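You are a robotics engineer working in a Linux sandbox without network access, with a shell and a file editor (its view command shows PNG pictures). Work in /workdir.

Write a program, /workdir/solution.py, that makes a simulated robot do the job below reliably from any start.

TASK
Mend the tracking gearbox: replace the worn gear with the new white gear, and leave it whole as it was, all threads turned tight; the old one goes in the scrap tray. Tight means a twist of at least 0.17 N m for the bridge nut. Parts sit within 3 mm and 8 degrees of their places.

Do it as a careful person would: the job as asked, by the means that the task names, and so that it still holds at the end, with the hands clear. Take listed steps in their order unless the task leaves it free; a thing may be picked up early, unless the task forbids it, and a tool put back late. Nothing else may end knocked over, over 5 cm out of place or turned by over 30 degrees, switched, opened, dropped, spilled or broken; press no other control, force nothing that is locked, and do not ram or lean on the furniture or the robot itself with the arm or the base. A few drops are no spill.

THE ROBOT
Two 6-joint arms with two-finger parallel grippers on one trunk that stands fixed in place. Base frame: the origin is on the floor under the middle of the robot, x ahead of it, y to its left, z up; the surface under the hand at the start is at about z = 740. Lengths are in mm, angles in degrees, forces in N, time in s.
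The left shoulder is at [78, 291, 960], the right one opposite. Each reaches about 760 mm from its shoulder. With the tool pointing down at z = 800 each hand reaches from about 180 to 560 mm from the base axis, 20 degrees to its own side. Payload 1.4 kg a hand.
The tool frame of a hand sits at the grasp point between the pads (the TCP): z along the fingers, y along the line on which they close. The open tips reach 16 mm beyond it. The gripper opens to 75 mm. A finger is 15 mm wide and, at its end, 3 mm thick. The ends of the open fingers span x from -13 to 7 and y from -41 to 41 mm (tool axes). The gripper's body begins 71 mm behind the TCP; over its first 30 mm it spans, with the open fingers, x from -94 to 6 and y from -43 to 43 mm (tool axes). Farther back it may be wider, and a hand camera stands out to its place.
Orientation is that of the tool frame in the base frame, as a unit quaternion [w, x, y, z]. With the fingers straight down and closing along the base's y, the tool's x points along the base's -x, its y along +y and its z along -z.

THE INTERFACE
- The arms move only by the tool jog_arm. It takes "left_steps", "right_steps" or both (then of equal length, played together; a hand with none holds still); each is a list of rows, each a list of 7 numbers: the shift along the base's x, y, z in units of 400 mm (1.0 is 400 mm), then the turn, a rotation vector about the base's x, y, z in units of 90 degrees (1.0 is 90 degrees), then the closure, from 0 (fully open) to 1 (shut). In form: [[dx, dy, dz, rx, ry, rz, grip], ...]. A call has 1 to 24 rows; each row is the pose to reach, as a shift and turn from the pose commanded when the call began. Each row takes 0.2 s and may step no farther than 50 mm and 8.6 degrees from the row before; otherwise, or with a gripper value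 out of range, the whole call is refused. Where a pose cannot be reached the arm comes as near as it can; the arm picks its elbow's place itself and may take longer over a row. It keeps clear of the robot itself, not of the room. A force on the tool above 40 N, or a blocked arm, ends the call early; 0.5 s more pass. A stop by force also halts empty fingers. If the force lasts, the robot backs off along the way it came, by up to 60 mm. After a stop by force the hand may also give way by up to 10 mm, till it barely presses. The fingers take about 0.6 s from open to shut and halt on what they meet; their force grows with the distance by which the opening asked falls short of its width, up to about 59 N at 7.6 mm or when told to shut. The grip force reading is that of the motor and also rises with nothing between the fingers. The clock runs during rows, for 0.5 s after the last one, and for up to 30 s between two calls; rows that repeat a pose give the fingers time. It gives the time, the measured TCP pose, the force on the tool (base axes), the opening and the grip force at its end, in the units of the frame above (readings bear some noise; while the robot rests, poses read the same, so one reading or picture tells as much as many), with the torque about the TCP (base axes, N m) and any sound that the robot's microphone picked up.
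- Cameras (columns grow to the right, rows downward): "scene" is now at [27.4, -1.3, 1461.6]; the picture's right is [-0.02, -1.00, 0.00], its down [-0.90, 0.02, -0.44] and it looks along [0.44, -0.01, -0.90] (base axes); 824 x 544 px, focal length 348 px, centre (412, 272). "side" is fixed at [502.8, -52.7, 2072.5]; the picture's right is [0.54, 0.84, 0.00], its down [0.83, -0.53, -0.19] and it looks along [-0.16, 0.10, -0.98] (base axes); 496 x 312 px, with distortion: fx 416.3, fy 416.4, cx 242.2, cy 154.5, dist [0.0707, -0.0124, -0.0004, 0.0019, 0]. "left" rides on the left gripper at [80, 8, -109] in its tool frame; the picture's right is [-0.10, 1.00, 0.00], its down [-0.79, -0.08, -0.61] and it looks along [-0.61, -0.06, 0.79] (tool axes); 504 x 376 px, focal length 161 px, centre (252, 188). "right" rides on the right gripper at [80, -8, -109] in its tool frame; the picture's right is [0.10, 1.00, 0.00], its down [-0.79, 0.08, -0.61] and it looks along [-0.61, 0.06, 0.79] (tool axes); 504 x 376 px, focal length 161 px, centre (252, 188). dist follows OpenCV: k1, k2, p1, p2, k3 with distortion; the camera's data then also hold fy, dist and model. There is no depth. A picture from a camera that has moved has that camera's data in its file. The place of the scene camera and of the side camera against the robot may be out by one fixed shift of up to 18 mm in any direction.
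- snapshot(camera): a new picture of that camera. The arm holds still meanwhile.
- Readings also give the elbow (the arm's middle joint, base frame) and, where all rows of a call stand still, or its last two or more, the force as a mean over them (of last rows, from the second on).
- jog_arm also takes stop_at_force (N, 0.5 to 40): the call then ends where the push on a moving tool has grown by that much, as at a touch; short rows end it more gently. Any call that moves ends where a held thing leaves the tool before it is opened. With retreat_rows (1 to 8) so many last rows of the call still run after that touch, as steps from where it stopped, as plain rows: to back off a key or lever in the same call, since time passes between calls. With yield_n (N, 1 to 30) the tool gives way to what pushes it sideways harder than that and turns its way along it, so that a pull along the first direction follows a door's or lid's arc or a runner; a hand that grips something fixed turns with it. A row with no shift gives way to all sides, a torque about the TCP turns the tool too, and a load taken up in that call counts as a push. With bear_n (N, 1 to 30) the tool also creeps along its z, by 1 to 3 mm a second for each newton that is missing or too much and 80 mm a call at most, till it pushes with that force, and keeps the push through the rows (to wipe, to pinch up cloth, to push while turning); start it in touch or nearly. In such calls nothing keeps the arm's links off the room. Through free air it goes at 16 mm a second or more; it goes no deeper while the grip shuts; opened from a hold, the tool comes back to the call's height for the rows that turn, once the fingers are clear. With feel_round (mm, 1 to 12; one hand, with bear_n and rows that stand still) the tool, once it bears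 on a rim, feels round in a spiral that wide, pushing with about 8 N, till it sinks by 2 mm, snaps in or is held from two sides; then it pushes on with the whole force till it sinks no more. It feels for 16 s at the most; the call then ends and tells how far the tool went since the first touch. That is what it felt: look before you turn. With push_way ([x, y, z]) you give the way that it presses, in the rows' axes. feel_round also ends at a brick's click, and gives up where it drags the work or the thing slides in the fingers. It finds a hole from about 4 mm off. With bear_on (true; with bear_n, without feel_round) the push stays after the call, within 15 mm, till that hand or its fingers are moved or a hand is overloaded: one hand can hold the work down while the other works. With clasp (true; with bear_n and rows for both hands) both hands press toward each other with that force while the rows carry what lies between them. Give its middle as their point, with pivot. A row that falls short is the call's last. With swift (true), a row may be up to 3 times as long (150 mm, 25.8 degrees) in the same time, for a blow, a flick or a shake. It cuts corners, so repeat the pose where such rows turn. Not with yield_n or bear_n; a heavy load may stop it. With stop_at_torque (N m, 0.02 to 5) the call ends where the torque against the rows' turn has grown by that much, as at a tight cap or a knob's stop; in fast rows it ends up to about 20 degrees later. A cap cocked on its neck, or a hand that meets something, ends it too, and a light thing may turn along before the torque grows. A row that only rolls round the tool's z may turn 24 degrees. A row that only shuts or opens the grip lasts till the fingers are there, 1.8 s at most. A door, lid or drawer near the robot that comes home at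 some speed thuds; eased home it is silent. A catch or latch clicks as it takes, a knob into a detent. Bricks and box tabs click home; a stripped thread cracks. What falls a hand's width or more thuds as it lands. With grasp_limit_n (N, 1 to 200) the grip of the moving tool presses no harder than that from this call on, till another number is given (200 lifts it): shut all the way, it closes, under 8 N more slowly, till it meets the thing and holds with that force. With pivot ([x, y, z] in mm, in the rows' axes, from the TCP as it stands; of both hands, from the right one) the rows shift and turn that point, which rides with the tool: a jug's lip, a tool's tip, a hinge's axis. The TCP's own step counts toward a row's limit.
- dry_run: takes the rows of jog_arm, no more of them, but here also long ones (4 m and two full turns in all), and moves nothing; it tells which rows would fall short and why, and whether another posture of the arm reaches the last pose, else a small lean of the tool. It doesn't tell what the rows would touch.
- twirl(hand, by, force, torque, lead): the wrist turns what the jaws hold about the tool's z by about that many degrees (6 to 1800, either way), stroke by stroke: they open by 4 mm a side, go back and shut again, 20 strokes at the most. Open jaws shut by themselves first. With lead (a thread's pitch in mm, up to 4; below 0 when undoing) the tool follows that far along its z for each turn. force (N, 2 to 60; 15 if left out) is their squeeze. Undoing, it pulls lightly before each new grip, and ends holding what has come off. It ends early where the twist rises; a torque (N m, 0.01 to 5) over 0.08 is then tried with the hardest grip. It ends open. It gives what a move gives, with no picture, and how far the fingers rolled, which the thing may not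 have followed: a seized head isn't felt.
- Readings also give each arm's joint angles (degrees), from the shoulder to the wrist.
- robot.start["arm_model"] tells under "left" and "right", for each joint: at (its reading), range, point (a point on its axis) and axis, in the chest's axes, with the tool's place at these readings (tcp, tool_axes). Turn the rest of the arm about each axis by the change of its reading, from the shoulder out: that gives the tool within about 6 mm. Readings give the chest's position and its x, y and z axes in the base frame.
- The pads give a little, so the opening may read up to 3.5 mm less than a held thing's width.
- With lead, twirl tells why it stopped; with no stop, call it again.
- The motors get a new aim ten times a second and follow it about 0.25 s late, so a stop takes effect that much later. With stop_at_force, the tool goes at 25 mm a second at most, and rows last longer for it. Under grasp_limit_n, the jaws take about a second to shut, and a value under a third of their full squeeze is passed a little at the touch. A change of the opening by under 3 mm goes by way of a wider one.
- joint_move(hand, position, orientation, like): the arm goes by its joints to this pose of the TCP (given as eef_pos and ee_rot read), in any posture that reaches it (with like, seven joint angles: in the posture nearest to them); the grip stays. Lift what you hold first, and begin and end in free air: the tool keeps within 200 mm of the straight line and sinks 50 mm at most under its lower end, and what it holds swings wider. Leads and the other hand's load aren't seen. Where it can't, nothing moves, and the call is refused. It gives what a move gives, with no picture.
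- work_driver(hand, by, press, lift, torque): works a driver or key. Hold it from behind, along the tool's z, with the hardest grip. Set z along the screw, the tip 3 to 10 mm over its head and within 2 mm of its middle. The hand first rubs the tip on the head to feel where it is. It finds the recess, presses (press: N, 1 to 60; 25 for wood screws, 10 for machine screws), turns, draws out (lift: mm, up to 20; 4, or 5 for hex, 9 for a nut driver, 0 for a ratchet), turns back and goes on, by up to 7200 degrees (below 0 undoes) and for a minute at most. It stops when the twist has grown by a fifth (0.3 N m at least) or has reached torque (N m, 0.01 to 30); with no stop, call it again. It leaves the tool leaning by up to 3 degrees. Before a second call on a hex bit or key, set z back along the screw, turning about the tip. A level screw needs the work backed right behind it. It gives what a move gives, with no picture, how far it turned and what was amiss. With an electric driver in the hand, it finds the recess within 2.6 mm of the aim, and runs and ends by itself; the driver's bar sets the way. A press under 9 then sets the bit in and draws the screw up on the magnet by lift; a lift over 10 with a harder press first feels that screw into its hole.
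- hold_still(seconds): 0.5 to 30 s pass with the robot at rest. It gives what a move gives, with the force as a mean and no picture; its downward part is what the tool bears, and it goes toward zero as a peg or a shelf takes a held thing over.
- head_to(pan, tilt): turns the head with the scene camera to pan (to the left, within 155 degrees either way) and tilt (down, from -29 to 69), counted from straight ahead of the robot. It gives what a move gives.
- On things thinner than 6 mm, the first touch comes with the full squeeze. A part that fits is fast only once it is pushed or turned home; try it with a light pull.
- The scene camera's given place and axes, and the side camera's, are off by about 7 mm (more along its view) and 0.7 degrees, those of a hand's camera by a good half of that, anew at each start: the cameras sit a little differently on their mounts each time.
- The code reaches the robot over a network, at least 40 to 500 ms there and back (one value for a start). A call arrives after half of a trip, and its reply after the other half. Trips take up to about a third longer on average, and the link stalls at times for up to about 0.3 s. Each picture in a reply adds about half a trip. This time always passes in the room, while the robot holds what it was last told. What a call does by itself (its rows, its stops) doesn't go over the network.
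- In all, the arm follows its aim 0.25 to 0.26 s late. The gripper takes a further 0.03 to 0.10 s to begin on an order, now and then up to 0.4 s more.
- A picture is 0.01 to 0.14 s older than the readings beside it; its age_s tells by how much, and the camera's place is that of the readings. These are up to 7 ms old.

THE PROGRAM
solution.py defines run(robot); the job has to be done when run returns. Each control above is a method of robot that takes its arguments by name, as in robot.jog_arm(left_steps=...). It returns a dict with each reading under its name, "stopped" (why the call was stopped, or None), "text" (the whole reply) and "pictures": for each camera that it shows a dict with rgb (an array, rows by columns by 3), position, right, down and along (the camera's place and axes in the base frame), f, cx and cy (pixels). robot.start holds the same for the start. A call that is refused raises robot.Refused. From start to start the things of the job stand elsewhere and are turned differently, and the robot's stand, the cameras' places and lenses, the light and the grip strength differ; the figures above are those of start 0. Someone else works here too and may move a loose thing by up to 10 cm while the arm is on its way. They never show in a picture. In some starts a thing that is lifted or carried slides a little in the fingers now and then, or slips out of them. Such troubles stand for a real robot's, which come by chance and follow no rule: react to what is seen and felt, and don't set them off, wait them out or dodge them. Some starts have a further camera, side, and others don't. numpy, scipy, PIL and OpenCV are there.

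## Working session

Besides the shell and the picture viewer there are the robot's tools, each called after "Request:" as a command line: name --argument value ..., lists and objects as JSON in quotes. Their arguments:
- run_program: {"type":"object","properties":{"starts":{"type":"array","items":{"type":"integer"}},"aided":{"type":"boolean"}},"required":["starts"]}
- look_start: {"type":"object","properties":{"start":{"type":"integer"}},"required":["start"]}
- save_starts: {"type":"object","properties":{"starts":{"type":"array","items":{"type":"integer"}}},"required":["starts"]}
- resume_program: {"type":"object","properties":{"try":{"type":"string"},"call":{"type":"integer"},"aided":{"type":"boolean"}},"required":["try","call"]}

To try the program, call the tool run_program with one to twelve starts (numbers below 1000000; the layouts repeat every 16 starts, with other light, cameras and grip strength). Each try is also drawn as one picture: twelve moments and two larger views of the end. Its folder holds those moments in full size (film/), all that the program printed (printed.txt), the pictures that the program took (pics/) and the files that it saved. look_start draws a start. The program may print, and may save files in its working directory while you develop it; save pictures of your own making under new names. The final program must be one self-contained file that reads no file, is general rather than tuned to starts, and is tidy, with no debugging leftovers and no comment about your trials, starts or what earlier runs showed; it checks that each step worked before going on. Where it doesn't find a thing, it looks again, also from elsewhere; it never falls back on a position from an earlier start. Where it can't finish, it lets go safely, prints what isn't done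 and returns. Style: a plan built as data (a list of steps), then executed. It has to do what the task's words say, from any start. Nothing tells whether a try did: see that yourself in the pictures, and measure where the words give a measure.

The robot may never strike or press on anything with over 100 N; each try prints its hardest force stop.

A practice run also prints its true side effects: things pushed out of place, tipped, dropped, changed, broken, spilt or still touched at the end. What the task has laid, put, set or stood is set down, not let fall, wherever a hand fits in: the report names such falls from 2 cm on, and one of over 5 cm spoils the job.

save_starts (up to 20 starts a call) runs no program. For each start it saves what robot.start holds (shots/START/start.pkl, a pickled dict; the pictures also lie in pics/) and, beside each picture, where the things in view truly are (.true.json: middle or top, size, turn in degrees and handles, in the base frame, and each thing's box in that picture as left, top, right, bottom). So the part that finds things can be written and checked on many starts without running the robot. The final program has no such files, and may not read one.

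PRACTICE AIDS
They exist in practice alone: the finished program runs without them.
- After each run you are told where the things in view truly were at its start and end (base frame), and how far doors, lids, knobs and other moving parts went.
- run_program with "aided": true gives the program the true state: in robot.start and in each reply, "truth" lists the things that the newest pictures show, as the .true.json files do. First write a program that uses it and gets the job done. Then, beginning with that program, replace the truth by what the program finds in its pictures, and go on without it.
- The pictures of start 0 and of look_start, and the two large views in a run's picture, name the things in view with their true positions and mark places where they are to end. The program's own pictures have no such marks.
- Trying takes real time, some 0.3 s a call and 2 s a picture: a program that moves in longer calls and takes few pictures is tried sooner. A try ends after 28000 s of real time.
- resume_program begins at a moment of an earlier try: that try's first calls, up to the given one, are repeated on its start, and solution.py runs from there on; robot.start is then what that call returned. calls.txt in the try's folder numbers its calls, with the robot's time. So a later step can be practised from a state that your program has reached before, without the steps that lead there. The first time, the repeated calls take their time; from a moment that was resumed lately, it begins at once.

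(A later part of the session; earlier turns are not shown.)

Request:
run_program --starts '[19,20,25,27,28,23,26,30,31,29,32,37]' --aided true

```text
start 19: the program ran to its end; ended at 1293 s after 868 calls; force stops 0; side effects: none; picture: runs/013_start19/film.png
truly, at the start (base frame, mm): white gear middle [390.0, 133.0, 757.0], turned 74.0 degrees; blue gear middle [525.0, 96.0, 800.0], turned -86.0 degrees; orange gear middle [525.0, 59.0, 809.0], turned -86.0 degrees; bridge plate middle [525.0, 110.0, 823.0], turned -90.0 degrees; bridge nut middle [525.0, 215.0, 833.0], turned -90.0 degrees; bridge nut middle [525.0, 5.0, 833.0], turned -90.0 degrees; worn gear middle [525.0, 134.0, 791.0], turned -86.0 degrees; scrap tray top [478.0, -175.0, 753.0], turned -97.0 degrees; gearbox chassis middle [525.0, 110.0, 794.0], turned -90.0 degrees; scrap tray middle [478.0, -175.0, 761.0], turned -97.0 degrees; gearbox board middle [555.0, 110.0, 749.0], turned -90.0 degrees
truly, at the end (base frame, mm): white gear middle [529.0, 134.0, 791.0], turned 82.0 degrees; blue gear middle [528.0, 96.0, 800.0], turned -89.0 degrees; orange gear middle [527.0, 59.0, 809.0], turned -89.0 degrees; bridge plate middle [528.0, 110.0, 823.0], turned -91.0 degrees; bridge nut middle [530.0, 215.0, 833.0], turned -52.0 degrees; bridge nut middle [526.0, 5.0, 833.0], turned -3.0 degrees; worn gear middle [478.0, -176.0, 762.0], turned -119.0 degrees; scrap tray top [478.0, -175.0, 753.0], turned -97.0 degrees; scrap tray middle [478.0, -175.0, 761.0], turned -97.0 degrees; gearbox chassis middle [528.0, 110.0, 794.0], turned -91.0 degrees; gearbox board middle [555.0, 110.0, 749.0], turned -90.0 degrees
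Not done: screw the right nut tight; look the work over; see that the worn gear is still in the tray; take the hands clear. 1278.0 [(859, 'the right nut is not between the fingers'), (865, 'the right nut cannot be moved to a free spot'), (866, 'the right nut cannot be moved to a free spot'), (867, 'the right nut cannot be moved to a free spot'), (868, 'the right nut cannot be moved to a free spot')]

start 20: the program ran to its end; ended at 480 s after 283 calls; force stops 0; side effects: gear chassis on the floor; gear blue on the floor; gear orange on the floor; gear bridge on the floor; gear chassis was pushed out of place; picture: runs/013_start20/film.png
truly, at the start (base frame, mm): white gear middle [354.0, 167.0, 758.0], turned 148.0 degrees; blue gear middle [475.0, 96.0, 800.0], turned -86.0 degrees; orange gear middle [475.0, 59.0, 809.0], turned -86.0 degrees; bridge plate middle [475.0, 110.0, 823.0], turned -90.0 degrees; bridge nut middle [475.0, 215.0, 833.0], turned -90.0 degrees; bridge nut middle [475.0, 5.0, 833.0], turned -90.0 degrees; worn gear middle [475.0, 134.0, 791.0], turned -86.0 degrees; scrap tray top [530.0, -120.0, 753.0], turned -90.0 degrees; gearbox chassis middle [475.0, 110.0, 794.0], turned -90.0 degrees; gearbox board middle [505.0, 110.0, 749.0], turned -90.0 degrees; scrap tray middle [530.0, -120.0, 761.0], turned -90.0 degrees
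truly, at the end (base frame, mm): white gear middle [353.0, 183.0, 758.0], turned 133.0 degrees; blue gear middle [234.0, 563.0, 9.0], turned -76.0 degrees; orange gear middle [173.0, 243.0, 9.0], turned 85.0 degrees; bridge plate middle [419.0, 249.0, 43.0], turned 92.0 degrees; bridge nut middle [424.0, 150.0, 92.0], turned 179.0 degrees; bridge nut middle [389.0, 236.0, 756.0], turned -9.0 degrees; worn gear middle [335.0, 146.0, 61.0], turned 8.0 degrees; scrap tray top [540.0, -139.0, 753.0], turned -82.0 degrees; gearbox board middle [506.0, 109.0, 749.0], turned -90.0 degrees; scrap tray middle [540.0, -139.0, 761.0], turned -82.0 degrees
Not done: take the plate off; take the orange gear off; take the blue gear off; put the worn gear in the scrap tray; fit the white gear; put the blue gear back; put the orange gear back; put the plate 479.8 [(185, 'the left nut is not between the fingers'), (222, 'something is in the way of the plate'), (226, 'the left hand did not get there (stopped in row 14 (left hand): the held thing left the tool; the commanded pose is now the measured one)'), (246, "the right hand's camera did not find the gearbox"), (263, "the right hand's camera did not find the gearbox"), (281, "the right hand's camera did not find the gearbox")]

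start 25: the program ran to its end; ended at 1189 s after 747 calls; force stops 0; side effects: none; picture: runs/013_start25/film.png
truly, at the start (base frame, mm): white gear middle [306.0, -43.0, 758.0], turned 109.0 degrees; blue gear middle [425.0, 46.0, 800.0], turned -86.0 degrees; orange gear middle [425.0, 9.0, 809.0], turned -86.0 degrees; bridge plate middle [425.0, 60.0, 823.0], turned -90.0 degrees; bridge nut middle [425.0, 165.0, 833.0], turned -90.0 degrees; bridge nut middle [425.0, -45.0, 833.0], turned -90.0 degrees; worn gear middle [425.0, 84.0, 791.0], turned -86.0 degrees; scrap tray top [480.0, -170.0, 753.0], turned -90.0 degrees; gearbox chassis middle [425.0, 60.0, 794.0], turned -90.0 degrees; gearbox board middle [455.0, 60.0, 749.0], turned -90.0 degrees; scrap tray middle [480.0, -170.0, 761.0], turned -90.0 degrees
truly, at the end (base frame, mm): white gear middle [427.0, 84.0, 791.0], turned 151.0 degrees; blue gear middle [427.0, 47.0, 800.0], turned -89.0 degrees; orange gear middle [427.0, 9.0, 809.0], turned -86.0 degrees; bridge plate middle [427.0, 61.0, 823.0], turned -90.0 degrees; bridge nut middle [426.0, 165.0, 833.0], turned -65.0 degrees; bridge nut middle [426.0, -45.0, 833.0], turned 56.0 degrees; worn gear middle [480.0, -170.0, 762.0], turned -138.0 degrees; scrap tray top [480.0, -170.0, 753.0], turned -90.0 degrees; scrap tray middle [480.0, -170.0, 761.0], turned -90.0 degrees; gearbox chassis middle [426.0, 60.0, 794.0], turned -90.0 degrees; gearbox board middle [455.0, 60.0, 749.0], turned -90.0 degrees
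The gearbox is mended. 1188.5 None

start 27: the program ran to its end; ended at 547 s after 332 calls; force stops 0; side effects: gear chassis was pushed out of place; gear chassis is still touched; gear bridge is still touched; picture: runs/013_start27/film.png
truly, at the start (base frame, mm): white gear middle [392.0, -71.0, 757.0], turned -90.0 degrees; blue gear middle [525.0, 46.0, 800.0], turned -86.0 degrees; orange gear middle [525.0, 9.0, 809.0], turned -86.0 degrees; bridge plate middle [525.0, 60.0, 823.0], turned -90.0 degrees; bridge nut middle [525.0, 165.0, 833.0], turned -90.0 degrees; bridge nut middle [525.0, -45.0, 833.0], turned -90.0 degrees; worn gear middle [525.0, 84.0, 791.0], turned -86.0 degrees; scrap tray top [545.0, -153.0, 753.0], turned 148.0 degrees; gearbox chassis middle [525.0, 60.0, 794.0], turned -90.0 degrees; scrap tray middle [545.0, -153.0, 761.0], turned 148.0 degrees; gearbox board middle [555.0, 60.0, 749.0], turned -90.0 degrees
truly, at the end (base frame, mm): white gear middle [392.0, -71.0, 757.0], turned -90.0 degrees; blue gear middle [294.0, 311.0, 866.0], turned 2.0 degrees; orange gear middle [331.0, 309.0, 876.0], turned 2.0 degrees; bridge plate middle [269.0, 311.0, 935.0], turned 0.0 degrees; bridge nut middle [174.0, 311.0, 903.0], turned 26.0 degrees; bridge nut middle [432.0, -140.0, 756.0], turned 48.0 degrees; worn gear middle [256.0, 312.0, 856.0], turned 2.0 degrees; scrap tray top [545.0, -153.0, 753.0], turned 148.0 degrees; gearbox chassis middle [281.0, 311.0, 860.0], turned -2.0 degrees; scrap tray middle [545.0, -153.0, 761.0], turned 148.0 degrees; gearbox board middle [555.0, 60.0, 749.0], turned -90.0 degrees
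Not done: take the plate off; take the orange gear off; take the blue gear off; put the worn gear in the scrap tray; fit the white gear; put the blue gear back; put the orange gear back; put the plate 547.3 [(204, 'the left nut is not between the fingers'), (233, 'the plate sticks on its pin'), (252, 'the plate sticks on its pin'), (277, 'the plate sticks on its pin'), (299, 'the plate sticks on its pin'), (327, 'the plate sticks on its pin')]

start 28: the program ran to its end; ended at 1451 s after 917 calls; force stops 0; side effects: none; picture: runs/013_start28/film.png
truly, at the start (base frame, mm): white gear middle [242.0, -35.0, 757.0], turned 159.0 degrees; blue gear middle [375.0, -4.0, 800.0], turned -86.0 degrees; orange gear middle [375.0, -41.0, 809.0], turned -86.0 degrees; bridge plate middle [375.0, 10.0, 823.0], turned -90.0 degrees; bridge nut middle [375.0, 115.0, 833.0], turned -90.0 degrees; bridge nut middle [375.0, -95.0, 833.0], turned -90.0 degrees; worn gear middle [375.0, 34.0, 791.0], turned -86.0 degrees; scrap tray top [320.0, -253.0, 753.0], turned -158.0 degrees; scrap tray middle [320.0, -253.0, 761.0], turned -158.0 degrees; gearbox chassis middle [375.0, 10.0, 794.0], turned -90.0 degrees; gearbox board middle [405.0, 10.0, 749.0], turned -90.0 degrees
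truly, at the end (base frame, mm): white gear middle [378.0, 34.0, 791.0], turned -178.0 degrees; blue gear middle [378.0, -3.0, 800.0], turned -86.0 degrees; orange gear middle [378.0, -41.0, 809.0], turned -87.0 degrees; bridge plate middle [378.0, 9.0, 823.0], turned -90.0 degrees; bridge nut middle [377.0, 115.0, 833.0], turned -49.0 degrees; bridge nut middle [377.0, -95.0, 833.0], turned 109.0 degrees; worn gear middle [323.0, -252.0, 762.0], turned -122.0 degrees; scrap tray top [320.0, -253.0, 753.0], turned -158.0 degrees; scrap tray middle [320.0, -253.0, 761.0], turned -158.0 degrees; gearbox chassis middle [377.0, 10.0, 794.0], turned -90.0 degrees; gearbox board middle [405.0, 10.0, 749.0], turned -90.0 degrees; yellow lead middle [563.0, -448.0, 743.0]
The gearbox is mended. 1450.3 [(312, 'the fingers do not get round the white gear'), (346, 'the fingers do not get round the white gear'), (382, 'the fingers do not get round the white gear')]

start 23: the program ran to its end; ended at 1068 s after 706 calls; force stops 0; side effects: none; picture: runs/013_start23/film.png
truly, at the start (base frame, mm): white gear middle [300.0, -59.0, 758.0], turned 24.0 degrees; blue gear middle [425.0, 146.0, 800.0], turned -86.0 degrees; orange gear middle [425.0, 109.0, 809.0], turned -86.0 degrees; bridge plate middle [425.0, 160.0, 823.0], turned -90.0 degrees; bridge nut middle [425.0, 265.0, 833.0], turned -90.0 degrees; bridge nut middle [425.0, 55.0, 833.0], turned -90.0 degrees; worn gear middle [425.0, 184.0, 791.0], turned -86.0 degrees; scrap tray top [480.0, -70.0, 753.0], turned -90.0 degrees; gearbox chassis middle [425.0, 160.0, 794.0], turned -90.0 degrees; scrap tray middle [480.0, -70.0, 761.0], turned -90.0 degrees; gearbox board middle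 [455.0, 160.0, 749.0], turned -90.0 degrees
truly, at the end (base frame, mm): white gear middle [425.0, 184.0, 791.0], turned 61.0 degrees; blue gear middle [425.0, 147.0, 800.0], turned -87.0 degrees; orange gear middle [425.0, 109.0, 809.0], turned -86.0 degrees; bridge plate middle [426.0, 161.0, 823.0], turned -90.0 degrees; bridge nut middle [425.0, 265.0, 833.0], turned 114.0 degrees; bridge nut middle [425.0, 55.0, 833.0], turned -38.0 degrees; worn gear middle [481.0, -71.0, 762.0], turned -107.0 degrees; scrap tray top [480.0, -70.0, 753.0], turned -90.0 degrees; gearbox chassis middle [425.0, 160.0, 794.0], turned -90.0 degrees; gearbox board middle [455.0, 160.0, 749.0], turned -90.0 degrees; scrap tray middle [480.0, -70.0, 761.0], turned -90.0 degrees; yellow lead middle [613.0, -298.0, 743.0]
The gearbox is mended. 1067.7 [(383, 'the plate is not between the fingers'), (557, 'the right nut is not between the fingers')]

start 26: the program ran to its end; ended at 1640 s after 838 calls; force stops 0; side effects: none; picture: runs/013_start26/film.png
truly, at the start (base frame, mm): white gear middle [369.0, 103.0, 758.0], turned 28.0 degrees; blue gear middle [475.0, -3.0, 800.0], turned -86.0 degrees; orange gear middle [475.0, -41.0, 809.0], turned -86.0 degrees; bridge plate middle [475.0, 10.0, 823.0], turned -90.0 degrees; bridge nut middle [475.0, 115.0, 833.0], turned -90.0 degrees; bridge nut middle [475.0, -95.0, 833.0], turned -90.0 degrees; worn gear middle [475.0, 34.0, 791.0], turned -86.0 degrees; scrap tray top [530.0, -220.0, 753.0], turned -90.0 degrees; gearbox chassis middle [475.0, 10.0, 794.0], turned -90.0 degrees; gearbox board middle [505.0, 10.0, 749.0], turned -90.0 degrees; scrap tray middle [530.0, -220.0, 761.0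], turned -90.0 degrees
truly, at the end (base frame, mm): white gear middle [477.0, 34.0, 791.0], turned 48.0 degrees; blue gear middle [477.0, -3.0, 800.0], turned -69.0 degrees; orange gear middle [476.0, -40.0, 809.0], turned -86.0 degrees; bridge plate middle [476.0, 11.0, 823.0], turned -90.0 degrees; bridge nut middle [477.0, 115.0, 833.0], turned -78.0 degrees; bridge nut middle [476.0, -95.0, 833.0], turned 80.0 degrees; worn gear middle [527.0, -220.0, 762.0], turned -96.0 degrees; scrap tray top [530.0, -220.0, 753.0], turned -90.0 degrees; scrap tray middle [530.0, -220.0, 761.0], turned -90.0 degrees; gearbox chassis middle [476.0, 10.0, 794.0], turned -90.0 degrees
The gearbox is mended. 1639.2 [(204, 'the plate sticks on its pin'), (381, 'the blue gear has been moved')]

start 30: the program ran to its end; ended at 1186 s after 709 calls; force stops 0; side effects: none; picture: runs/013_start30/film.png
truly, at the start (base frame, mm): white gear middle [333.0, 252.0, 758.0], turned 174.0 degrees; blue gear middle [425.0, 97.0, 800.0], turned -86.0 degrees; orange gear middle [425.0, 59.0, 809.0], turned -86.0 degrees; bridge plate middle [425.0, 110.0, 823.0], turned -90.0 degrees; bridge nut middle [425.0, 215.0, 833.0], turned -90.0 degrees; bridge nut middle [425.0, 5.0, 833.0], turned -90.0 degrees; worn gear middle [425.0, 134.0, 791.0], turned -86.0 degrees; scrap tray top [399.0, -126.0, 753.0], turned 79.0 degrees; gearbox chassis middle [425.0, 110.0, 794.0], turned -90.0 degrees; scrap tray middle [399.0, -126.0, 761.0], turned 79.0 degrees; gearbox board middle [455.0, 110.0, 749.0], turned -90.0 degrees
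truly, at the end (base frame, mm): white gear middle [430.0, 133.0, 791.0], turned 160.0 degrees; blue gear middle [431.0, 96.0, 800.0], turned -86.0 degrees; orange gear middle [432.0, 59.0, 809.0], turned -85.0 degrees; bridge plate middle [432.0, 109.0, 823.0], turned -89.0 degrees; bridge nut middle [428.0, 214.0, 833.0], turned -70.0 degrees; bridge nut middle [433.0, 4.0, 833.0], turned 137.0 degrees; worn gear middle [406.0, -131.0, 762.0], turned -112.0 degrees; scrap tray top [401.0, -126.0, 753.0], turned 78.0 degrees; scrap tray middle [401.0, -126.0, 761.0], turned 78.0 degrees; gearbox chassis middle [431.0, 109.0, 794.0], turned -89.0 degrees; gearbox board middle [455.0, 110.0, 749.0], turned -90.0 degrees; yellow lead middle [613.0, -348.0, 743.0]
The gearbox is mended. 1186.0 None

start 31: the program ran to its end; ended at 1007 s after 606 calls; force stops 0; side effects: none; picture: runs/013_start31/film.png
truly, at the start (base frame, mm): white gear middle [320.0, -20.0, 758.0], turned 135.0 degrees; blue gear middle [425.0, -3.0, 800.0], turned -86.0 degrees; orange gear middle [425.0, -41.0, 809.0], turned -86.0 degrees; bridge plate middle [425.0, 10.0, 823.0], turned -90.0 degrees; bridge nut middle [425.0, 115.0, 833.0], turned -90.0 degrees; bridge nut middle [425.0, -95.0, 833.0], turned -90.0 degrees; worn gear middle [425.0, 34.0, 791.0], turned -86.0 degrees; scrap tray top [398.0, -214.0, 753.0], turned 157.0 degrees; scrap tray middle [398.0, -214.0, 761.0], turned 157.0 degrees; gearbox chassis middle [425.0, 10.0, 794.0], turned -90.0 degrees; gearbox board middle [455.0, 10.0, 749.0], turned -90.0 degrees
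truly, at the end (base frame, mm): white gear middle [426.0, 34.0, 791.0], turned 131.0 degrees; blue gear middle [425.0, -3.0, 800.0], turned -87.0 degrees; orange gear middle [426.0, -40.0, 809.0], turned -85.0 degrees; bridge plate middle [426.0, 11.0, 823.0], turned -90.0 degrees; bridge nut middle [425.0, 115.0, 833.0], turned -68.0 degrees; bridge nut middle [333.0, -132.0, 756.0], turned 53.0 degrees; worn gear middle [402.0, -213.0, 762.0], turned -117.0 degrees; scrap tray top [398.0, -214.0, 753.0], turned 157.0 degrees; scrap tray middle [398.0, -214.0, 761.0], turned 157.0 degrees; gearbox chassis middle [426.0, 10.0, 794.0], turned -90.0 degrees; gearbox board middle [455.0, 10.0, 749.0], turned -90.0 degrees
Not done: screw the left nut tight; put the right nut on; screw the right nut tight; look the work over; see that the worn gear is still in the tray; take the hands clear. 1007.0 [(563, 'the left nut is not between the fingers'), (572, 'the left nut is not where it was'), (583, 'the left nut is not where it was'), (593, 'the left nut is not where it was'), (602, 'the left nut is not where it was')]

start 29: the program ran to its end; ended at 832 s after 540 calls; force stops 0; side effects: none; picture: runs/013_start29/film.png
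truly, at the start (base frame, mm): white gear middle [289.0, -34.0, 756.0], turned -99.0 degrees; blue gear middle [425.0, 47.0, 800.0], turned -86.0 degrees; orange gear middle [425.0, 9.0, 809.0], turned -86.0 degrees; bridge plate middle [425.0, 60.0, 823.0], turned -90.0 degrees; bridge nut middle [425.0, 165.0, 833.0], turned -90.0 degrees; bridge nut middle [425.0, -45.0, 833.0], turned -90.0 degrees; worn gear middle [425.0, 84.0, 791.0], turned -86.0 degrees; scrap tray top [434.0, -178.0, 753.0], turned 23.0 degrees; scrap tray middle [434.0, -178.0, 761.0], turned 23.0 degrees; gearbox chassis middle [425.0, 60.0, 794.0], turned -90.0 degrees; gearbox board middle [455.0, 60.0, 749.0], turned -90.0 degrees
truly, at the end (base frame, mm): white gear middle [426.0, 84.0, 791.0], turned -103.0 degrees; blue gear middle [426.0, 46.0, 800.0], turned -87.0 degrees; orange gear middle [426.0, 9.0, 809.0], turned -89.0 degrees; bridge plate middle [425.0, 60.0, 823.0], turned -90.0 degrees; bridge nut middle [399.0, 277.0, 762.0], turned -1.0 degrees; bridge nut middle [343.0, -101.0, 756.0], turned 48.0 degrees; worn gear middle [433.0, -178.0, 762.0], turned -115.0 degrees; scrap tray top [434.0, -178.0, 753.0], turned 23.0 degrees; scrap tray middle [434.0, -178.0, 761.0], turned 23.0 degrees; gearbox chassis middle [426.0, 60.0, 794.0], turned -90.0 degrees; gearbox board middle [455.0, 60.0, 749.0], turned -90.0 degrees; yellow lead middle [613.0, -398.0, 743.0]
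Not done: put the left nut on; screw the left nut tight; put the right nut on; screw the right nut tight; look the work over; see that the worn gear is still in the tray; take the hands clear. 831.8 [(386, 'the orange gear has been moved'), (494, 'the left nut is not between the fingers'), (503, 'the left nut is not where it was'), (512, 'the left nut is not where it was'), (525, 'the left nut is not where it was'), (535, 'the left nut is not where it was')]

start 32: the program ran to its end; ended at 1990 s after 1149 calls; force stops 0; side effects: none; picture: runs/013_start32/film.png
truly, at the start (base frame, mm): white gear middle [291.0, -122.0, 758.0], turned 78.0 degrees; blue gear middle [375.0, 96.0, 800.0], turned -86.0 degrees; orange gear middle [375.0, 59.0, 809.0], turned -86.0 degrees; bridge plate middle [375.0, 110.0, 823.0], turned -90.0 degrees; bridge nut middle [375.0, 215.0, 833.0], turned -90.0 degrees; bridge nut middle [375.0, 5.0, 833.0], turned -90.0 degrees; worn gear middle [375.0, 134.0, 791.0], turned -86.0 degrees; scrap tray top [430.0, -120.0, 753.0], turned -90.0 degrees; gearbox chassis middle [375.0, 110.0, 794.0], turned -90.0 degrees; gearbox board middle [405.0, 110.0, 749.0], turned -90.0 degrees; scrap tray middle [430.0, -120.0, 761.0], turned -90.0 degrees; gearbox leaflet middle [685.0, 117.0, 873.0], turned -89.0 degrees
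truly, at the end (base frame, mm): white gear middle [375.0, 135.0, 791.0], turned 115.0 degrees; blue gear middle [375.0, 97.0, 800.0], turned -85.0 degrees; orange gear middle [375.0, 60.0, 809.0], turned -85.0 degrees; bridge plate middle [376.0, 111.0, 823.0], turned -90.0 degrees; bridge nut middle [375.0, 216.0, 833.0], turned -87.0 degrees; bridge nut middle [340.0, 290.0, 756.0], turned 72.0 degrees; worn gear middle [432.0, -120.0, 762.0], turned -108.0 degrees; scrap tray top [430.0, -120.0, 753.0], turned -90.0 degrees; gearbox chassis middle [375.0, 111.0, 794.0], turned -90.0 degrees; gearbox board middle [405.0, 110.0, 749.0], turned -90.0 degrees; scrap tray middle [430.0, -120.0, 761.0], turned -90.0 degrees; yellow lead middle [563.0, -348.0, 743.0]; red lead middle [563.0, -473.0, 743.0]
Not done: screw the left nut tight; put the right nut on; screw the right nut tight; look the work over; see that the worn gear is still in the tray; take the hands clear. 1990.1 [(565, 'the left nut is not between the fingers'), (716, 'the left nut does not go onto its pin'), (861, 'the left nut does not go onto its pin'), (990, 'the left nut does not go onto its pin'), (1137, 'the left nut does not go onto its pin')]

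start 37: the program ran to its end; ended at 1173 s after 694 calls; force stops 0; side effects: none; picture: runs/013_start37/film.png
truly, at the start (base frame, mm): white gear middle [470.0, -38.0, 758.0], turned -60.0 degrees; blue gear middle [375.0, -54.0, 800.0], turned -86.0 degrees; orange gear middle [375.0, -91.0, 809.0], turned -86.0 degrees; bridge plate middle [375.0, -40.0, 823.0], turned -90.0 degrees; bridge nut middle [375.0, 65.0, 833.0], turned -90.0 degrees; bridge nut middle [375.0, -145.0, 833.0], turned -90.0 degrees; worn gear middle [375.0, -16.0, 791.0], turned -86.0 degrees; scrap tray top [308.0, -295.0, 753.0], turned 87.0 degrees; gearbox chassis middle [375.0, -40.0, 794.0], turned -90.0 degrees; scrap tray middle [308.0, -295.0, 761.0], turned 87.0 degrees; gearbox board middle [405.0, -40.0, 749.0], turned -90.0 degrees
truly, at the end (base frame, mm): white gear middle [376.0, -16.0, 791.0], turned -51.0 degrees; blue gear middle [376.0, -53.0, 800.0], turned -86.0 degrees; orange gear middle [376.0, -91.0, 809.0], turned -85.0 degrees; bridge plate middle [375.0, -41.0, 823.0], turned -90.0 degrees; bridge nut middle [376.0, 65.0, 833.0], turned -102.0 degrees; bridge nut middle [376.0, -145.0, 833.0], turned 114.0 degrees; worn gear middle [309.0, -294.0, 762.0], turned -128.0 degrees; scrap tray top [308.0, -295.0, 753.0], turned 87.0 degrees; scrap tray middle [308.0, -295.0, 761.0], turned 87.0 degrees; gearbox chassis middle [376.0, -40.0, 794.0], turned -90.0 degrees; gearbox board middle [405.0, -40.0, 749.0], turned -90.0 degrees; yellow lead middle [563.0, -498.0, 743.0]
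The gearbox is mended. 1172.5 [(433, 'the left nut has been moved')]
```

```bash
cd /workdir; cp -r dev/src dev/src_v3; cat dev/src/z_dev.py; ls runs/013_start20 | head -30
```

```text
# ---------------------------------------------------------------- dev harness
import pickle, time, os
np.set_printoptions(precision=1, suppress=True, linewidth=170)
DEV = {"calls": 0, "log": [], "fits": [], "t0": time.time()}
class Spy:
    def __init__(s, robot): s._r = robot; s.start = robot.start; s.Refused = robot.Refused
    def __getattr__(s, name):
        f = getattr(s._r, name)
        def call(**kw):
            r = f(**kw); DEV["calls"] += 1; DEV["log"].append((DEV["calls"], name, kw, r))
            if "time" in r: DEV["time"] = r["time"]
            for line in r["text"].split("\n"):
                if not line.startswith(("time:", "left_", "right_", "chest", "head pan", "taken", "left joints", "right joints")): print("   NOTE", DEV["calls"], line[:300])
            if name == "snapshot": DEV["pic"] = DEV["calls"]
            DEV["truth"] = r.get("truth")
            return r
        return call
_fit = View.fit
def _spy_fit(s, guess, solids, others, centre, doubt, *a, **k):
    f = _fit(s, guess, solids, others, centre, doubt, *a, **k)
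    DEV["fits"].append(dict(pic=DEV.get("pic"), guess=guess, solids=[tuple(x) for x in solids], others=[(T, [tuple(x) for x in S]) for T, S in others], frame=f.frame, centre=centre, doubt=doubt, matched=f.matched, share=f.share, free=np.packbits(s.free > .5)))
    return f
View.fit = _spy_fit
def mark(job, label):
    st = {k: v for k, v in job.__dict__.items() if k not in ("robot", "hands", "hand")}
    st["hand"] = job.hand.side if job.hand else None
    st["snags"] = Counter()
    if st.get("grip"): st["grip"] = (st["grip"].hand.side,) + tuple(st["grip"][1:])
    hs = [dict({k: v for k, v in h.__dict__.items() if k not in ("robot", "chain", "truing")}, _chain=h.chain.__dict__, _truing={k: v for k, v in h.truing.__dict__.items() if k != "chain"}) for h in job.hands]
    pickle.dump((st, hs, DEV["calls"], DEV.get("chassis")), open("state_%d.pkl" % DEV["calls"], "wb"))
    print("MARK %s: call %d, sim %.0f s, real %.0f s" % (label, DEV["calls"], DEV.get("time", 0), time.time() - DEV["t0"]))
def restore(robot, path):
    st, hs, DEV["calls"], DEV["chassis"] = pickle.load(open(path, "rb"))
    job = Job.__new__(Job); job.__dict__.update(st); job.robot = robot; job.hands = []
    for d in hs:
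        h = Hand.__new__(Hand); h.chain = Chain.__new__(Chain); h.chain.__dict__.update(d.pop("_chain")); h.truing = Truing.__new__(Truing); h.truing.__dict__.update(d.pop("_truing")); h.truing.chain = h.chain
        h.__dict__.update(d); h.robot = robot; job.hands.append(h)
    job.hand = {h.side: h for h in job.hands}.get(st["hand"])
    if st.get("grip"): job.grip = Grip({h.side: h for h in job.hands}[st["grip"][0]], *st["grip"][1:])
    return job
def tell(*names):
    for t in DEV.get("truth") or []:
        if t["name"] in names and "centre" in t: print("   truth", t["name"], t["centre"], t.get("yaw"), t.get("tilt"))
def state(h, label=""):
    r = h.reply; s = h.side
    print("  %-12s t=%.0f tool %s F %s M %s gap %.1f grip %.1f lag %s" % (label, r["time"], h.tool[:3,3], r[s+"_force"], r[s+"_moment"], h.gap, r[s+"_gripper_force"], deg(difference(h.chain.forward(h.joints)[0], h.command))))
TRUE_NAMES = {"left nut": "bridge nut", "right nut": "bridge nut", "plate": "bridge plate", "tray": "scrap tray"}
HALF = {"left nut": 7.4, "right nut": 7.4, "plate": 3, "tray": 12.3}
def truth_of(job, name):
    T = [t for t in DEV.get("truth") or [] if "centre" in t]
    for t in T:
        if t["name"] == "gearbox chassis" and DEV.get("chassis") is None: DEV["chassis"] = np.array(t["centre"]) - (0, 0, 45)
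        if t["name"] == "gearbox chassis": DEV["now"] = t
    if name is None:
        t = DEV.get("now")
        return "| chassis moved %s yaw %d tilt %d" % (np.array(t["centre"]) - (0, 0, 45) - DEV["chassis"], t["yaw"] + 90, t["tilt"]) if t else ""
    place = job.place(name)
    if DEV.get("chassis") is None: return ""
    if place is None: return "| unknown; true %s" % [(np.array(t["centre"]) - DEV["chassis"], t["tilt"]) for t in T if t["name"] == TRUE_NAMES.get(name, name)]
    origin = np.array(DEV["now"]["centre"]) - (0, 0, 45) if DEV.get("now") else DEV["chassis"]
    mine = apply(inverse(job.gearbox) @ place, (0, 0, HALF.get(name, 9)))
    T = [t for t in T if t["name"] == TRUE_NAMES.get(name, name)]
    if not T: return "| mine %s" % np.round(mine, 1)
    t = min(T, key=lambda t: np.linalg.norm(np.array(t["centre"]) - origin - mine))
    c = np.array(t["centre"]) - origin
    return "| true %s yaw %d tilt %d err %s mytilt %.1f" % (c.astype(int), t["yaw"], t["tilt"], np.round(mine - c, 1), np.degrees(tilt(place)))
def _say(job, label, name, *words):
    if label == "MARK": return mark(job, "%d %s" % words)
    if label == "TROUBLE": print("TROUBLE", DEV["calls"], repr(words[0])); DEV.setdefault("troubles", []).append((DEV["calls"], str(words[0]))); return mark(job, "trouble")
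    h = job.hand or job.hands[0]; r = h.reply
    words = [deg(w) if isinstance(w, np.ndarray) and w.shape == (6,) else round(float(w), 2) if isinstance(w, float) else w for w in words]
    print("  %d %s %s" % (DEV["calls"], label, name or ""), *words, "%s gap %.1f Fz %.0f Mz %.2f" % (h.side[0].upper(), h.gap, r[h.side + "_force"][2], r[h.side + "_moment"][2]), truth_of(job, name))
Bench.say = _say
Hand.say = lambda h, label, d: print('  %d %s' % (DEV['calls'], label), deg(d))
def dump():
    for n, name, kw, r in DEV["log"]:
        r.pop("text", None) if not r.get("stopped") else None
    pickle.dump(dict(log=DEV["log"], fits=DEV["fits"]), open("log.pkl", "wb"))
def deg(v): return np.r_[v[:3], np.degrees(v[3:])]
def start_number(): return int(os.getcwd().split("start")[-1])
calls.txt
film
film.png
log.pkl
pics
printed.txt
solution.py
state_115.pkl
state_185.pkl
state_191.pkl
state_222.pkl
state_226.pkl
state_246.pkl
state_263.pkl
state_281.pkl
state_6.pkl
trace.txt
```

```bash
cd /workdir/dev; cat src/d_hand.py
```

```text
# ---------------------------------------------------------------- arms

class Chain:
    """The kinematics of one arm, as its motors read them."""
    JOINTS = [0, 1, 3, 4, 5, 6]

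    def __init__(self, start, side):
        model, chest = start["arm_model"][side], np.array(start["chest position"])
        self.zero = np.radians(model["at"])[self.JOINTS]
        self.low, self.high = np.radians(model["range"])[self.JOINTS].T
        self.points = np.array(model["point"])[self.JOINTS] + chest
        self.axes = np.array(model["axis"])[self.JOINTS]
        self.axes /= np.linalg.norm(self.axes, axis=1)[:, None]
        self.tool = pose(turn(turn_of(np.array(model["tool_axes"]).T)), np.array(model["tcp"]) + chest)

    def forward(self, joints):
        """The tool's pose, its Jacobian and a point on each joint's axis."""
        frame, points, axes = np.eye(4), [], []
        for point, axis, angle in zip(self.points, self.axes, joints - self.zero):
            points.append(frame[:3, :3] @ point + frame[:3, 3])
            axes.append(frame[:3, :3] @ axis)
            rotation = turn(axis * angle)
            frame = frame @ pose(rotation, point - rotation @ point)
        frame, points, axes = frame @ self.tool, np.array(points), np.array(axes)
        return frame, np.vstack([np.cross(axes, frame[:3, 3] - points).T, axes.T]), points

    def backward(self, target, joints=None):
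        """Joint angles that reach the target, or None; without a start, those with the elbow up."""
        if joints is None:
            wrist = apply(target, (-44, 0, -166)) - self.points[0]
            bearing = np.arctan2(wrist[1], wrist[0])
            roll = (heading(target) - bearing + np.pi) % (2 * np.pi) - np.pi
            joints = np.array([bearing * self.axes[0, 2], 0.6, 1.4, 0.9, np.pi / 2, -roll * self.axes[0, 2]])
        weights = np.repeat([1.0, 200.0], 3)
        for _ in range(25):
            frame, jacobian, _ = self.forward(joints)
            miss = weights * np.r_[target[:3, 3] - frame[:3, 3],
                                   cv2.Rodrigues(target[:3, :3] @ frame[:3, :3].T)[0].ravel()]
            if np.linalg.norm(miss) < 0.02:
                return joints
            jacobian = jacobian * weights[:, None]
            step = np.linalg.solve(jacobian.T @ jacobian + 4 * np.eye(6), jacobian.T @ miss)
            joints = np.clip(joints + step / max(1, np.abs(step).max() / 0.4), self.low, self.high)
        return None

    def room(self, joints):
        """How far the joints are from their ends, and the elbow from stretching, in degrees."""
        return np.degrees(min((joints - self.low).min(), (self.high - joints).min(), joints[2] - np.radians(25)))


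class Truing:
    """Learns from pictures how far the tool truly lies from where the motors read it.

    A Kalman filter over the weights of a linear model: a motion of the gearbox,
    joint offsets, sag, play, fixed shifts and turns of the tool, and a last term
    that holds only near the present pose.
    """
    WORLD = np.sqrt(spread(18, 0.6))
    LINKS = ((1.3, 1, 2), (1.0, 2, 3), (0.45, 3, 4), (1.1, 5, 6))  # kg, midway between two points

    def __init__(self, chain):
        self.chain = chain
        self.centre = np.zeros(3)
        self.weights = np.zeros(self.terms(chain.zero, np.zeros(6))[1].shape[1])
        self.doubt = np.eye(len(self.weights))

    def terms(self, joints, play):
        frame, jacobian, points = self.chain.forward(joints)
        ends = np.vstack([points, frame[:3, 3]])
        load = np.zeros(6)
        for mass, first, second in self.LINKS:
            lever = (ends[first] + ends[second]) / 2 - points
            load[:first + 1] -= 0.00981 * mass * np.sum(jacobian[3:].T * np.cross(lever, UP), 1)[:first + 1]
        per_degree = np.radians(jacobian)
        return frame, np.hstack([
            carry(frame[:3, 3] - self.centre) @ self.WORLD,
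            per_degree * 1.2,
            per_degree * load * (0, 0.05, 0.1, 0.5, 1.0, 0),
            per_degree * play * (0.15, 0.04, 0.04, 0.08, 0.1, 0.1),
            per_degree * np.sin(joints) * 0.4,
            per_degree * np.cos(joints) * 0.4,
            np.eye(6)[:, 3:] * np.radians(2.5),
            np.kron(np.eye(2), frame[:3, :3]) @ np.sqrt(spread(1, 1)),
            np.sqrt(spread(0.4, 0.15))])

    def pose(self, joints, play):
        frame, terms = self.terms(joints, play)
        return moved(frame, terms @ self.weights)

    def covariance(self, joints, play):
        terms = self.terms(joints, play)[1]
        return terms @ self.doubt @ terms.T

    def wander(self, angle):
        """Forgets the local term as the joints move on."""
        keep = np.ones(len(self.weights))
        keep[-6:] = np.exp(-angle / np.radians(8))
        self.weights *= keep
        self.doubt = self.doubt * np.outer(keep, keep) + np.diag(1 - keep ** 2)

    def unsettle(self, mm, degrees):
        """Allows for the gearbox having slid and turned on the board."""
        self.doubt[:6, :6] += spread((mm, mm, 0), (0, 0, degrees)) / np.diag(self.WORLD) ** 2

    def learn(self, joints, play, seen, noise):
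        frame, terms = self.terms(joints, play)
        gain = self.doubt @ terms.T @ np.linalg.inv(terms @ self.doubt @ terms.T + noise)
        self.weights += gain @ (difference(seen, frame) - terms @ self.weights)
        self.doubt -= gain @ terms @ self.doubt


class Hand:
    """One arm with its gripper and camera. Its poses are true ones, in the gearbox's world."""
    FRICTION = np.radians([0.17, 0.55, 0.45, 0.25, 0.28, 0.26])  # how far each joint trails its command
    OPEN = 75.0

    def __init__(self, robot, side):
        self.robot, self.side = robot, side
        self.sign = 1 if side == "left" else -1
        self.chain = Chain(robot.start, side)
        self.truing = Truing(self.chain)
        axes = np.array([[-0.0976 * self.sign, -0.7875, -0.6087], [0.9952, -0.0770 * self.sign, -0.0598 * self.sign],
                         [0, -0.6117, 0.7911]])
        self.mount = pose(turn(turn_of(axes)), (80, 8 * self.sign, -109.3))
        self.play = np.zeros(6)
        self.closure = 0.0
        self.landings = 0
        self.joints = self.chain.zero
        self.note(robot.start)
        self.command = self.chain.forward(self.joints)[0]

    def note(self, reply):
        """Takes in the readings; the position, being read more finely, refines the joint angles."""
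        self.reply = reply
        joints = np.radians(reply[self.side + "_joint angles"])[Chain.JOINTS]
        frame, jacobian, _ = self.chain.forward(joints)
        reach = jacobian[:3]
        miss = np.array(reply[self.side + "_eef_pos"]) - frame[:3, 3]
        joints = joints + reach.T @ np.linalg.solve(reach @ reach.T + 1e4 * np.eye(3), miss)
        self.truing.wander(np.abs(joints - self.joints).max())
        self.joints = joints
        self.gap = reply[self.side + "_finger_gap"]
        self.torque = reply[self.side + "_moment"][2]

    @property
    def tool(self):
        return self.truing.pose(self.joints, self.play)

    @property
    def camera(self):
        return self.tool @ self.mount

    def joints_for(self, target, start):
        """The readings at which the tool, coming from the start, truly has the target's pose; or None."""
        joints, error = start, difference(self.tool, self.chain.forward(self.joints)[0])
        origin = self.joints if start is None else start
        for _ in range(2):
            joints = self.chain.backward(moved(target, -error), joints)
            if joints is None:
                return None
            play = np.where(np.abs(joints - origin) > np.radians(0.2), np.sign(joints - origin), self.play)
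            error = self.truing.terms(joints, play)[1] @ self.truing.weights
        return self.chain.backward(moved(target, -error), joints)

    def goal_for(self, target, start):
        joints = self.joints_for(target, start)
        if joints is None:
            raise Trouble(f"the {self.side} hand cannot reach that far")
        return joints

    def settle(self):
        """Waits until the arm has come to rest."""
        for _ in range(8):
            before = np.array(self.reply[self.side + "_eef_pos"])
            self.note(self.robot.hold_still(seconds=0.5))
            if np.linalg.norm(self.reply[self.side + "_eef_pos"] - before) < 0.35:
                return

    def send(self, rows, **options):
        """Plays rows of (commanded pose, closure); tells whether all of them ran."""
        longest = np.array([45, np.radians(8.4)]) * (3 if options.get("swift") else 1)
        steps, last = [], self.command
        for frame, closure in rows:
            way = difference(frame, last)
            count = int(np.max(np.linalg.norm(way.reshape(2, 3), axis=1) / longest)) + 1
            steps += [(moved(last, way * k / count), closure) for k in range(1, count + 1)]
            last = frame
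        for k in range(0, len(steps), 24):
            batch = steps[k:k + 24]
            rows = [[*(difference(frame, self.command) / np.repeat([400, np.pi / 2], 3)), closure]
                    for frame, closure in batch]
            reply = self.robot.jog_arm(**{self.side + "_steps": rows}, **options)
            self.note(reply)
            self.command, self.closure = batch[-1]
            if reply["stopped"] or "out of reach" in reply["text"]:
                self.command, self.landings = self.chain.forward(self.joints)[0], 0
                return False
        return True

    def follow(self, path, touching=False, **options):
        """Takes the joints along a path, leading each by its friction. A number in it sets the fingers' gap.

        Unless the hand is touching something, where it lands corrects what is known of its command.
        """
        anchor, lead, frame, closure, rows = self.joints, np.zeros(6), self.command, self.closure, []
        for item in path:
            if np.isscalar(item):
                closure = 1 - item / self.OPEN
            else:
                goal, moving = item, np.abs(item - anchor) > np.radians(0.06)
                lead, anchor = np.where(moving, np.sign(item - anchor), lead), np.where(moving, item, anchor)
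                frame = self.chain.forward(np.clip(item + lead * self.FRICTION,
                                                   self.chain.low + 0.01, self.chain.high - 0.01))[0]
            rows.append((frame, closure))
        self.play = np.where(lead != 0, lead, self.play)
        done = self.send(rows, **options)
        if done and not touching and lead.any():
            self.settle()
            self.landings += 1
            miss = difference(self.chain.forward(self.joints)[0], self.chain.forward(goal)[0])
            self.command = moved(self.command, miss * max(1 / (self.landings + 0.2), 0.25))
        return done

    def line(self, target, step=30.0, start=None):
        """A joint path on which the tool goes straight to the target, step mm a row."""
        joints = self.joints if start is None else start
        here = self.chain.forward(joints)[0]
        way = difference(self.chain.forward(self.goal_for(target, joints))[0], here)
        count = int(max(np.linalg.norm(way[:3]) / step, np.linalg.norm(way[3:]) / np.radians(7))) + 1
        path = []
        for k in range(1, count + 1):
            joints = self.chain.backward(moved(here, way * k / count), joints)
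            if joints is None:
                raise Trouble(f"the {self.side} hand cannot go straight there")
            path.append(joints)
        return path

    def sweep(self, start, goal):
        """A path that is straight in the joints, and so always within reach."""
        count = 1
        while True:
            path = [start + (goal - start) * k / count for k in range(count + 1)]
            frames = [self.chain.forward(joints)[0] for joints in path]
            steps = np.array([difference(b, a) for a, b in zip(frames, frames[1:])])
            over = max(np.linalg.norm(steps[:, :3], axis=1).max() / 36,
                       np.linalg.norm(steps[:, 3:], axis=1).max() / np.radians(7.4))
            if over <= 1:
                return path[1:]
            count = int(count * over) + 1

    def glide(self, target, step=30.0, **options):
        return self.follow(self.line(target, step), **options)

    def rise(self, height, step=10.0):
        """Goes straight up to the height, or as nearly so as the arm can."""
        up = shift(z=height - self.tool[2, 3])
        if up[2, 3] > 4:
            try:
                self.glide(up @ self.tool, step)
            except Trouble:
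                self.send([(up @ self.command, self.closure)])

    def travel(self, target, height):
        """Goes up to the height, over and down to the target."""
        above = shift(z=max(0, height - target[2, 3])) @ target
        goal = self.goal_for(above, None)
        self.rise(height)
        path = self.sweep(self.joints, goal)
        if above[2, 3] > target[2, 3]:
            path += self.line(target, 20, goal)
        if not self.follow(path):
            raise Trouble(f"the {self.side} hand did not get there ({self.reply['stopped'] or 'out of reach'})")

    def miss(self, target):
        """How far the tool is from a pose, in mm; height counts little, yaw as at the plate's ends."""
        return np.linalg.norm(difference(target, self.tool) * (1, 1, 0.4, 0, 0, POSTS[0]))

    def home_in(self, target, tolerance):
        """Comes down onto a pose until it lands within the tolerance.

        Each joint comes from the same side every time, so that its friction acts alike.
        """
        for _ in range(5):
            if self.miss(target) < tolerance:
                return
            goal = self.goal_for(target, self.joints)
            way = goal - self.goal_for(shift(z=8) @ target, goal)
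            start = goal - np.where(way < np.radians(-0.03), -1, 1) * np.maximum(np.abs(way), np.radians(0.4))
            goal = self.goal_for(target, start)
            self.landings = 0
            self.follow([start + (goal - start) * share for share in (0, 0, 0, 0.3, 0.6, 0.85, 1)])
            self.say("home", difference(self.tool, target))

    def path(self, targets):
        """A joint path through poses that lie close together."""
        path = [self.joints]
        for target in targets:
            path.append(self.goal_for(target, path[-1]))
        return path[1:]

    def room_at(self, target):
        """How freely the arm takes this pose, in degrees to its nearest limit."""
        joints = self.chain.backward(target)
        if joints is not None:
            error = self.truing.terms(joints, self.play)[1] @ self.truing.weights
            joints = self.chain.backward(moved(target, -error), joints)
        return -1 if joints is None else self.chain.room(joints)

    def bearing(self, place):
        """The direction from the shoulder to a place, in degrees."""
        return np.degrees(np.arctan2(*(place[:3, 3] - self.chain.points[0])[1::-1]))

    def reach(self, place):
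        """The level distance from the shoulder to a place."""
        return np.linalg.norm((place[:3, 3] - self.chain.points[0])[:2])

    def picture(self):
        view = View(self.robot.snapshot(camera=self.side)["pictures"][self.side])
        view.hide(hand_hulls(self.gap), inverse(self.mount))
        return view
```

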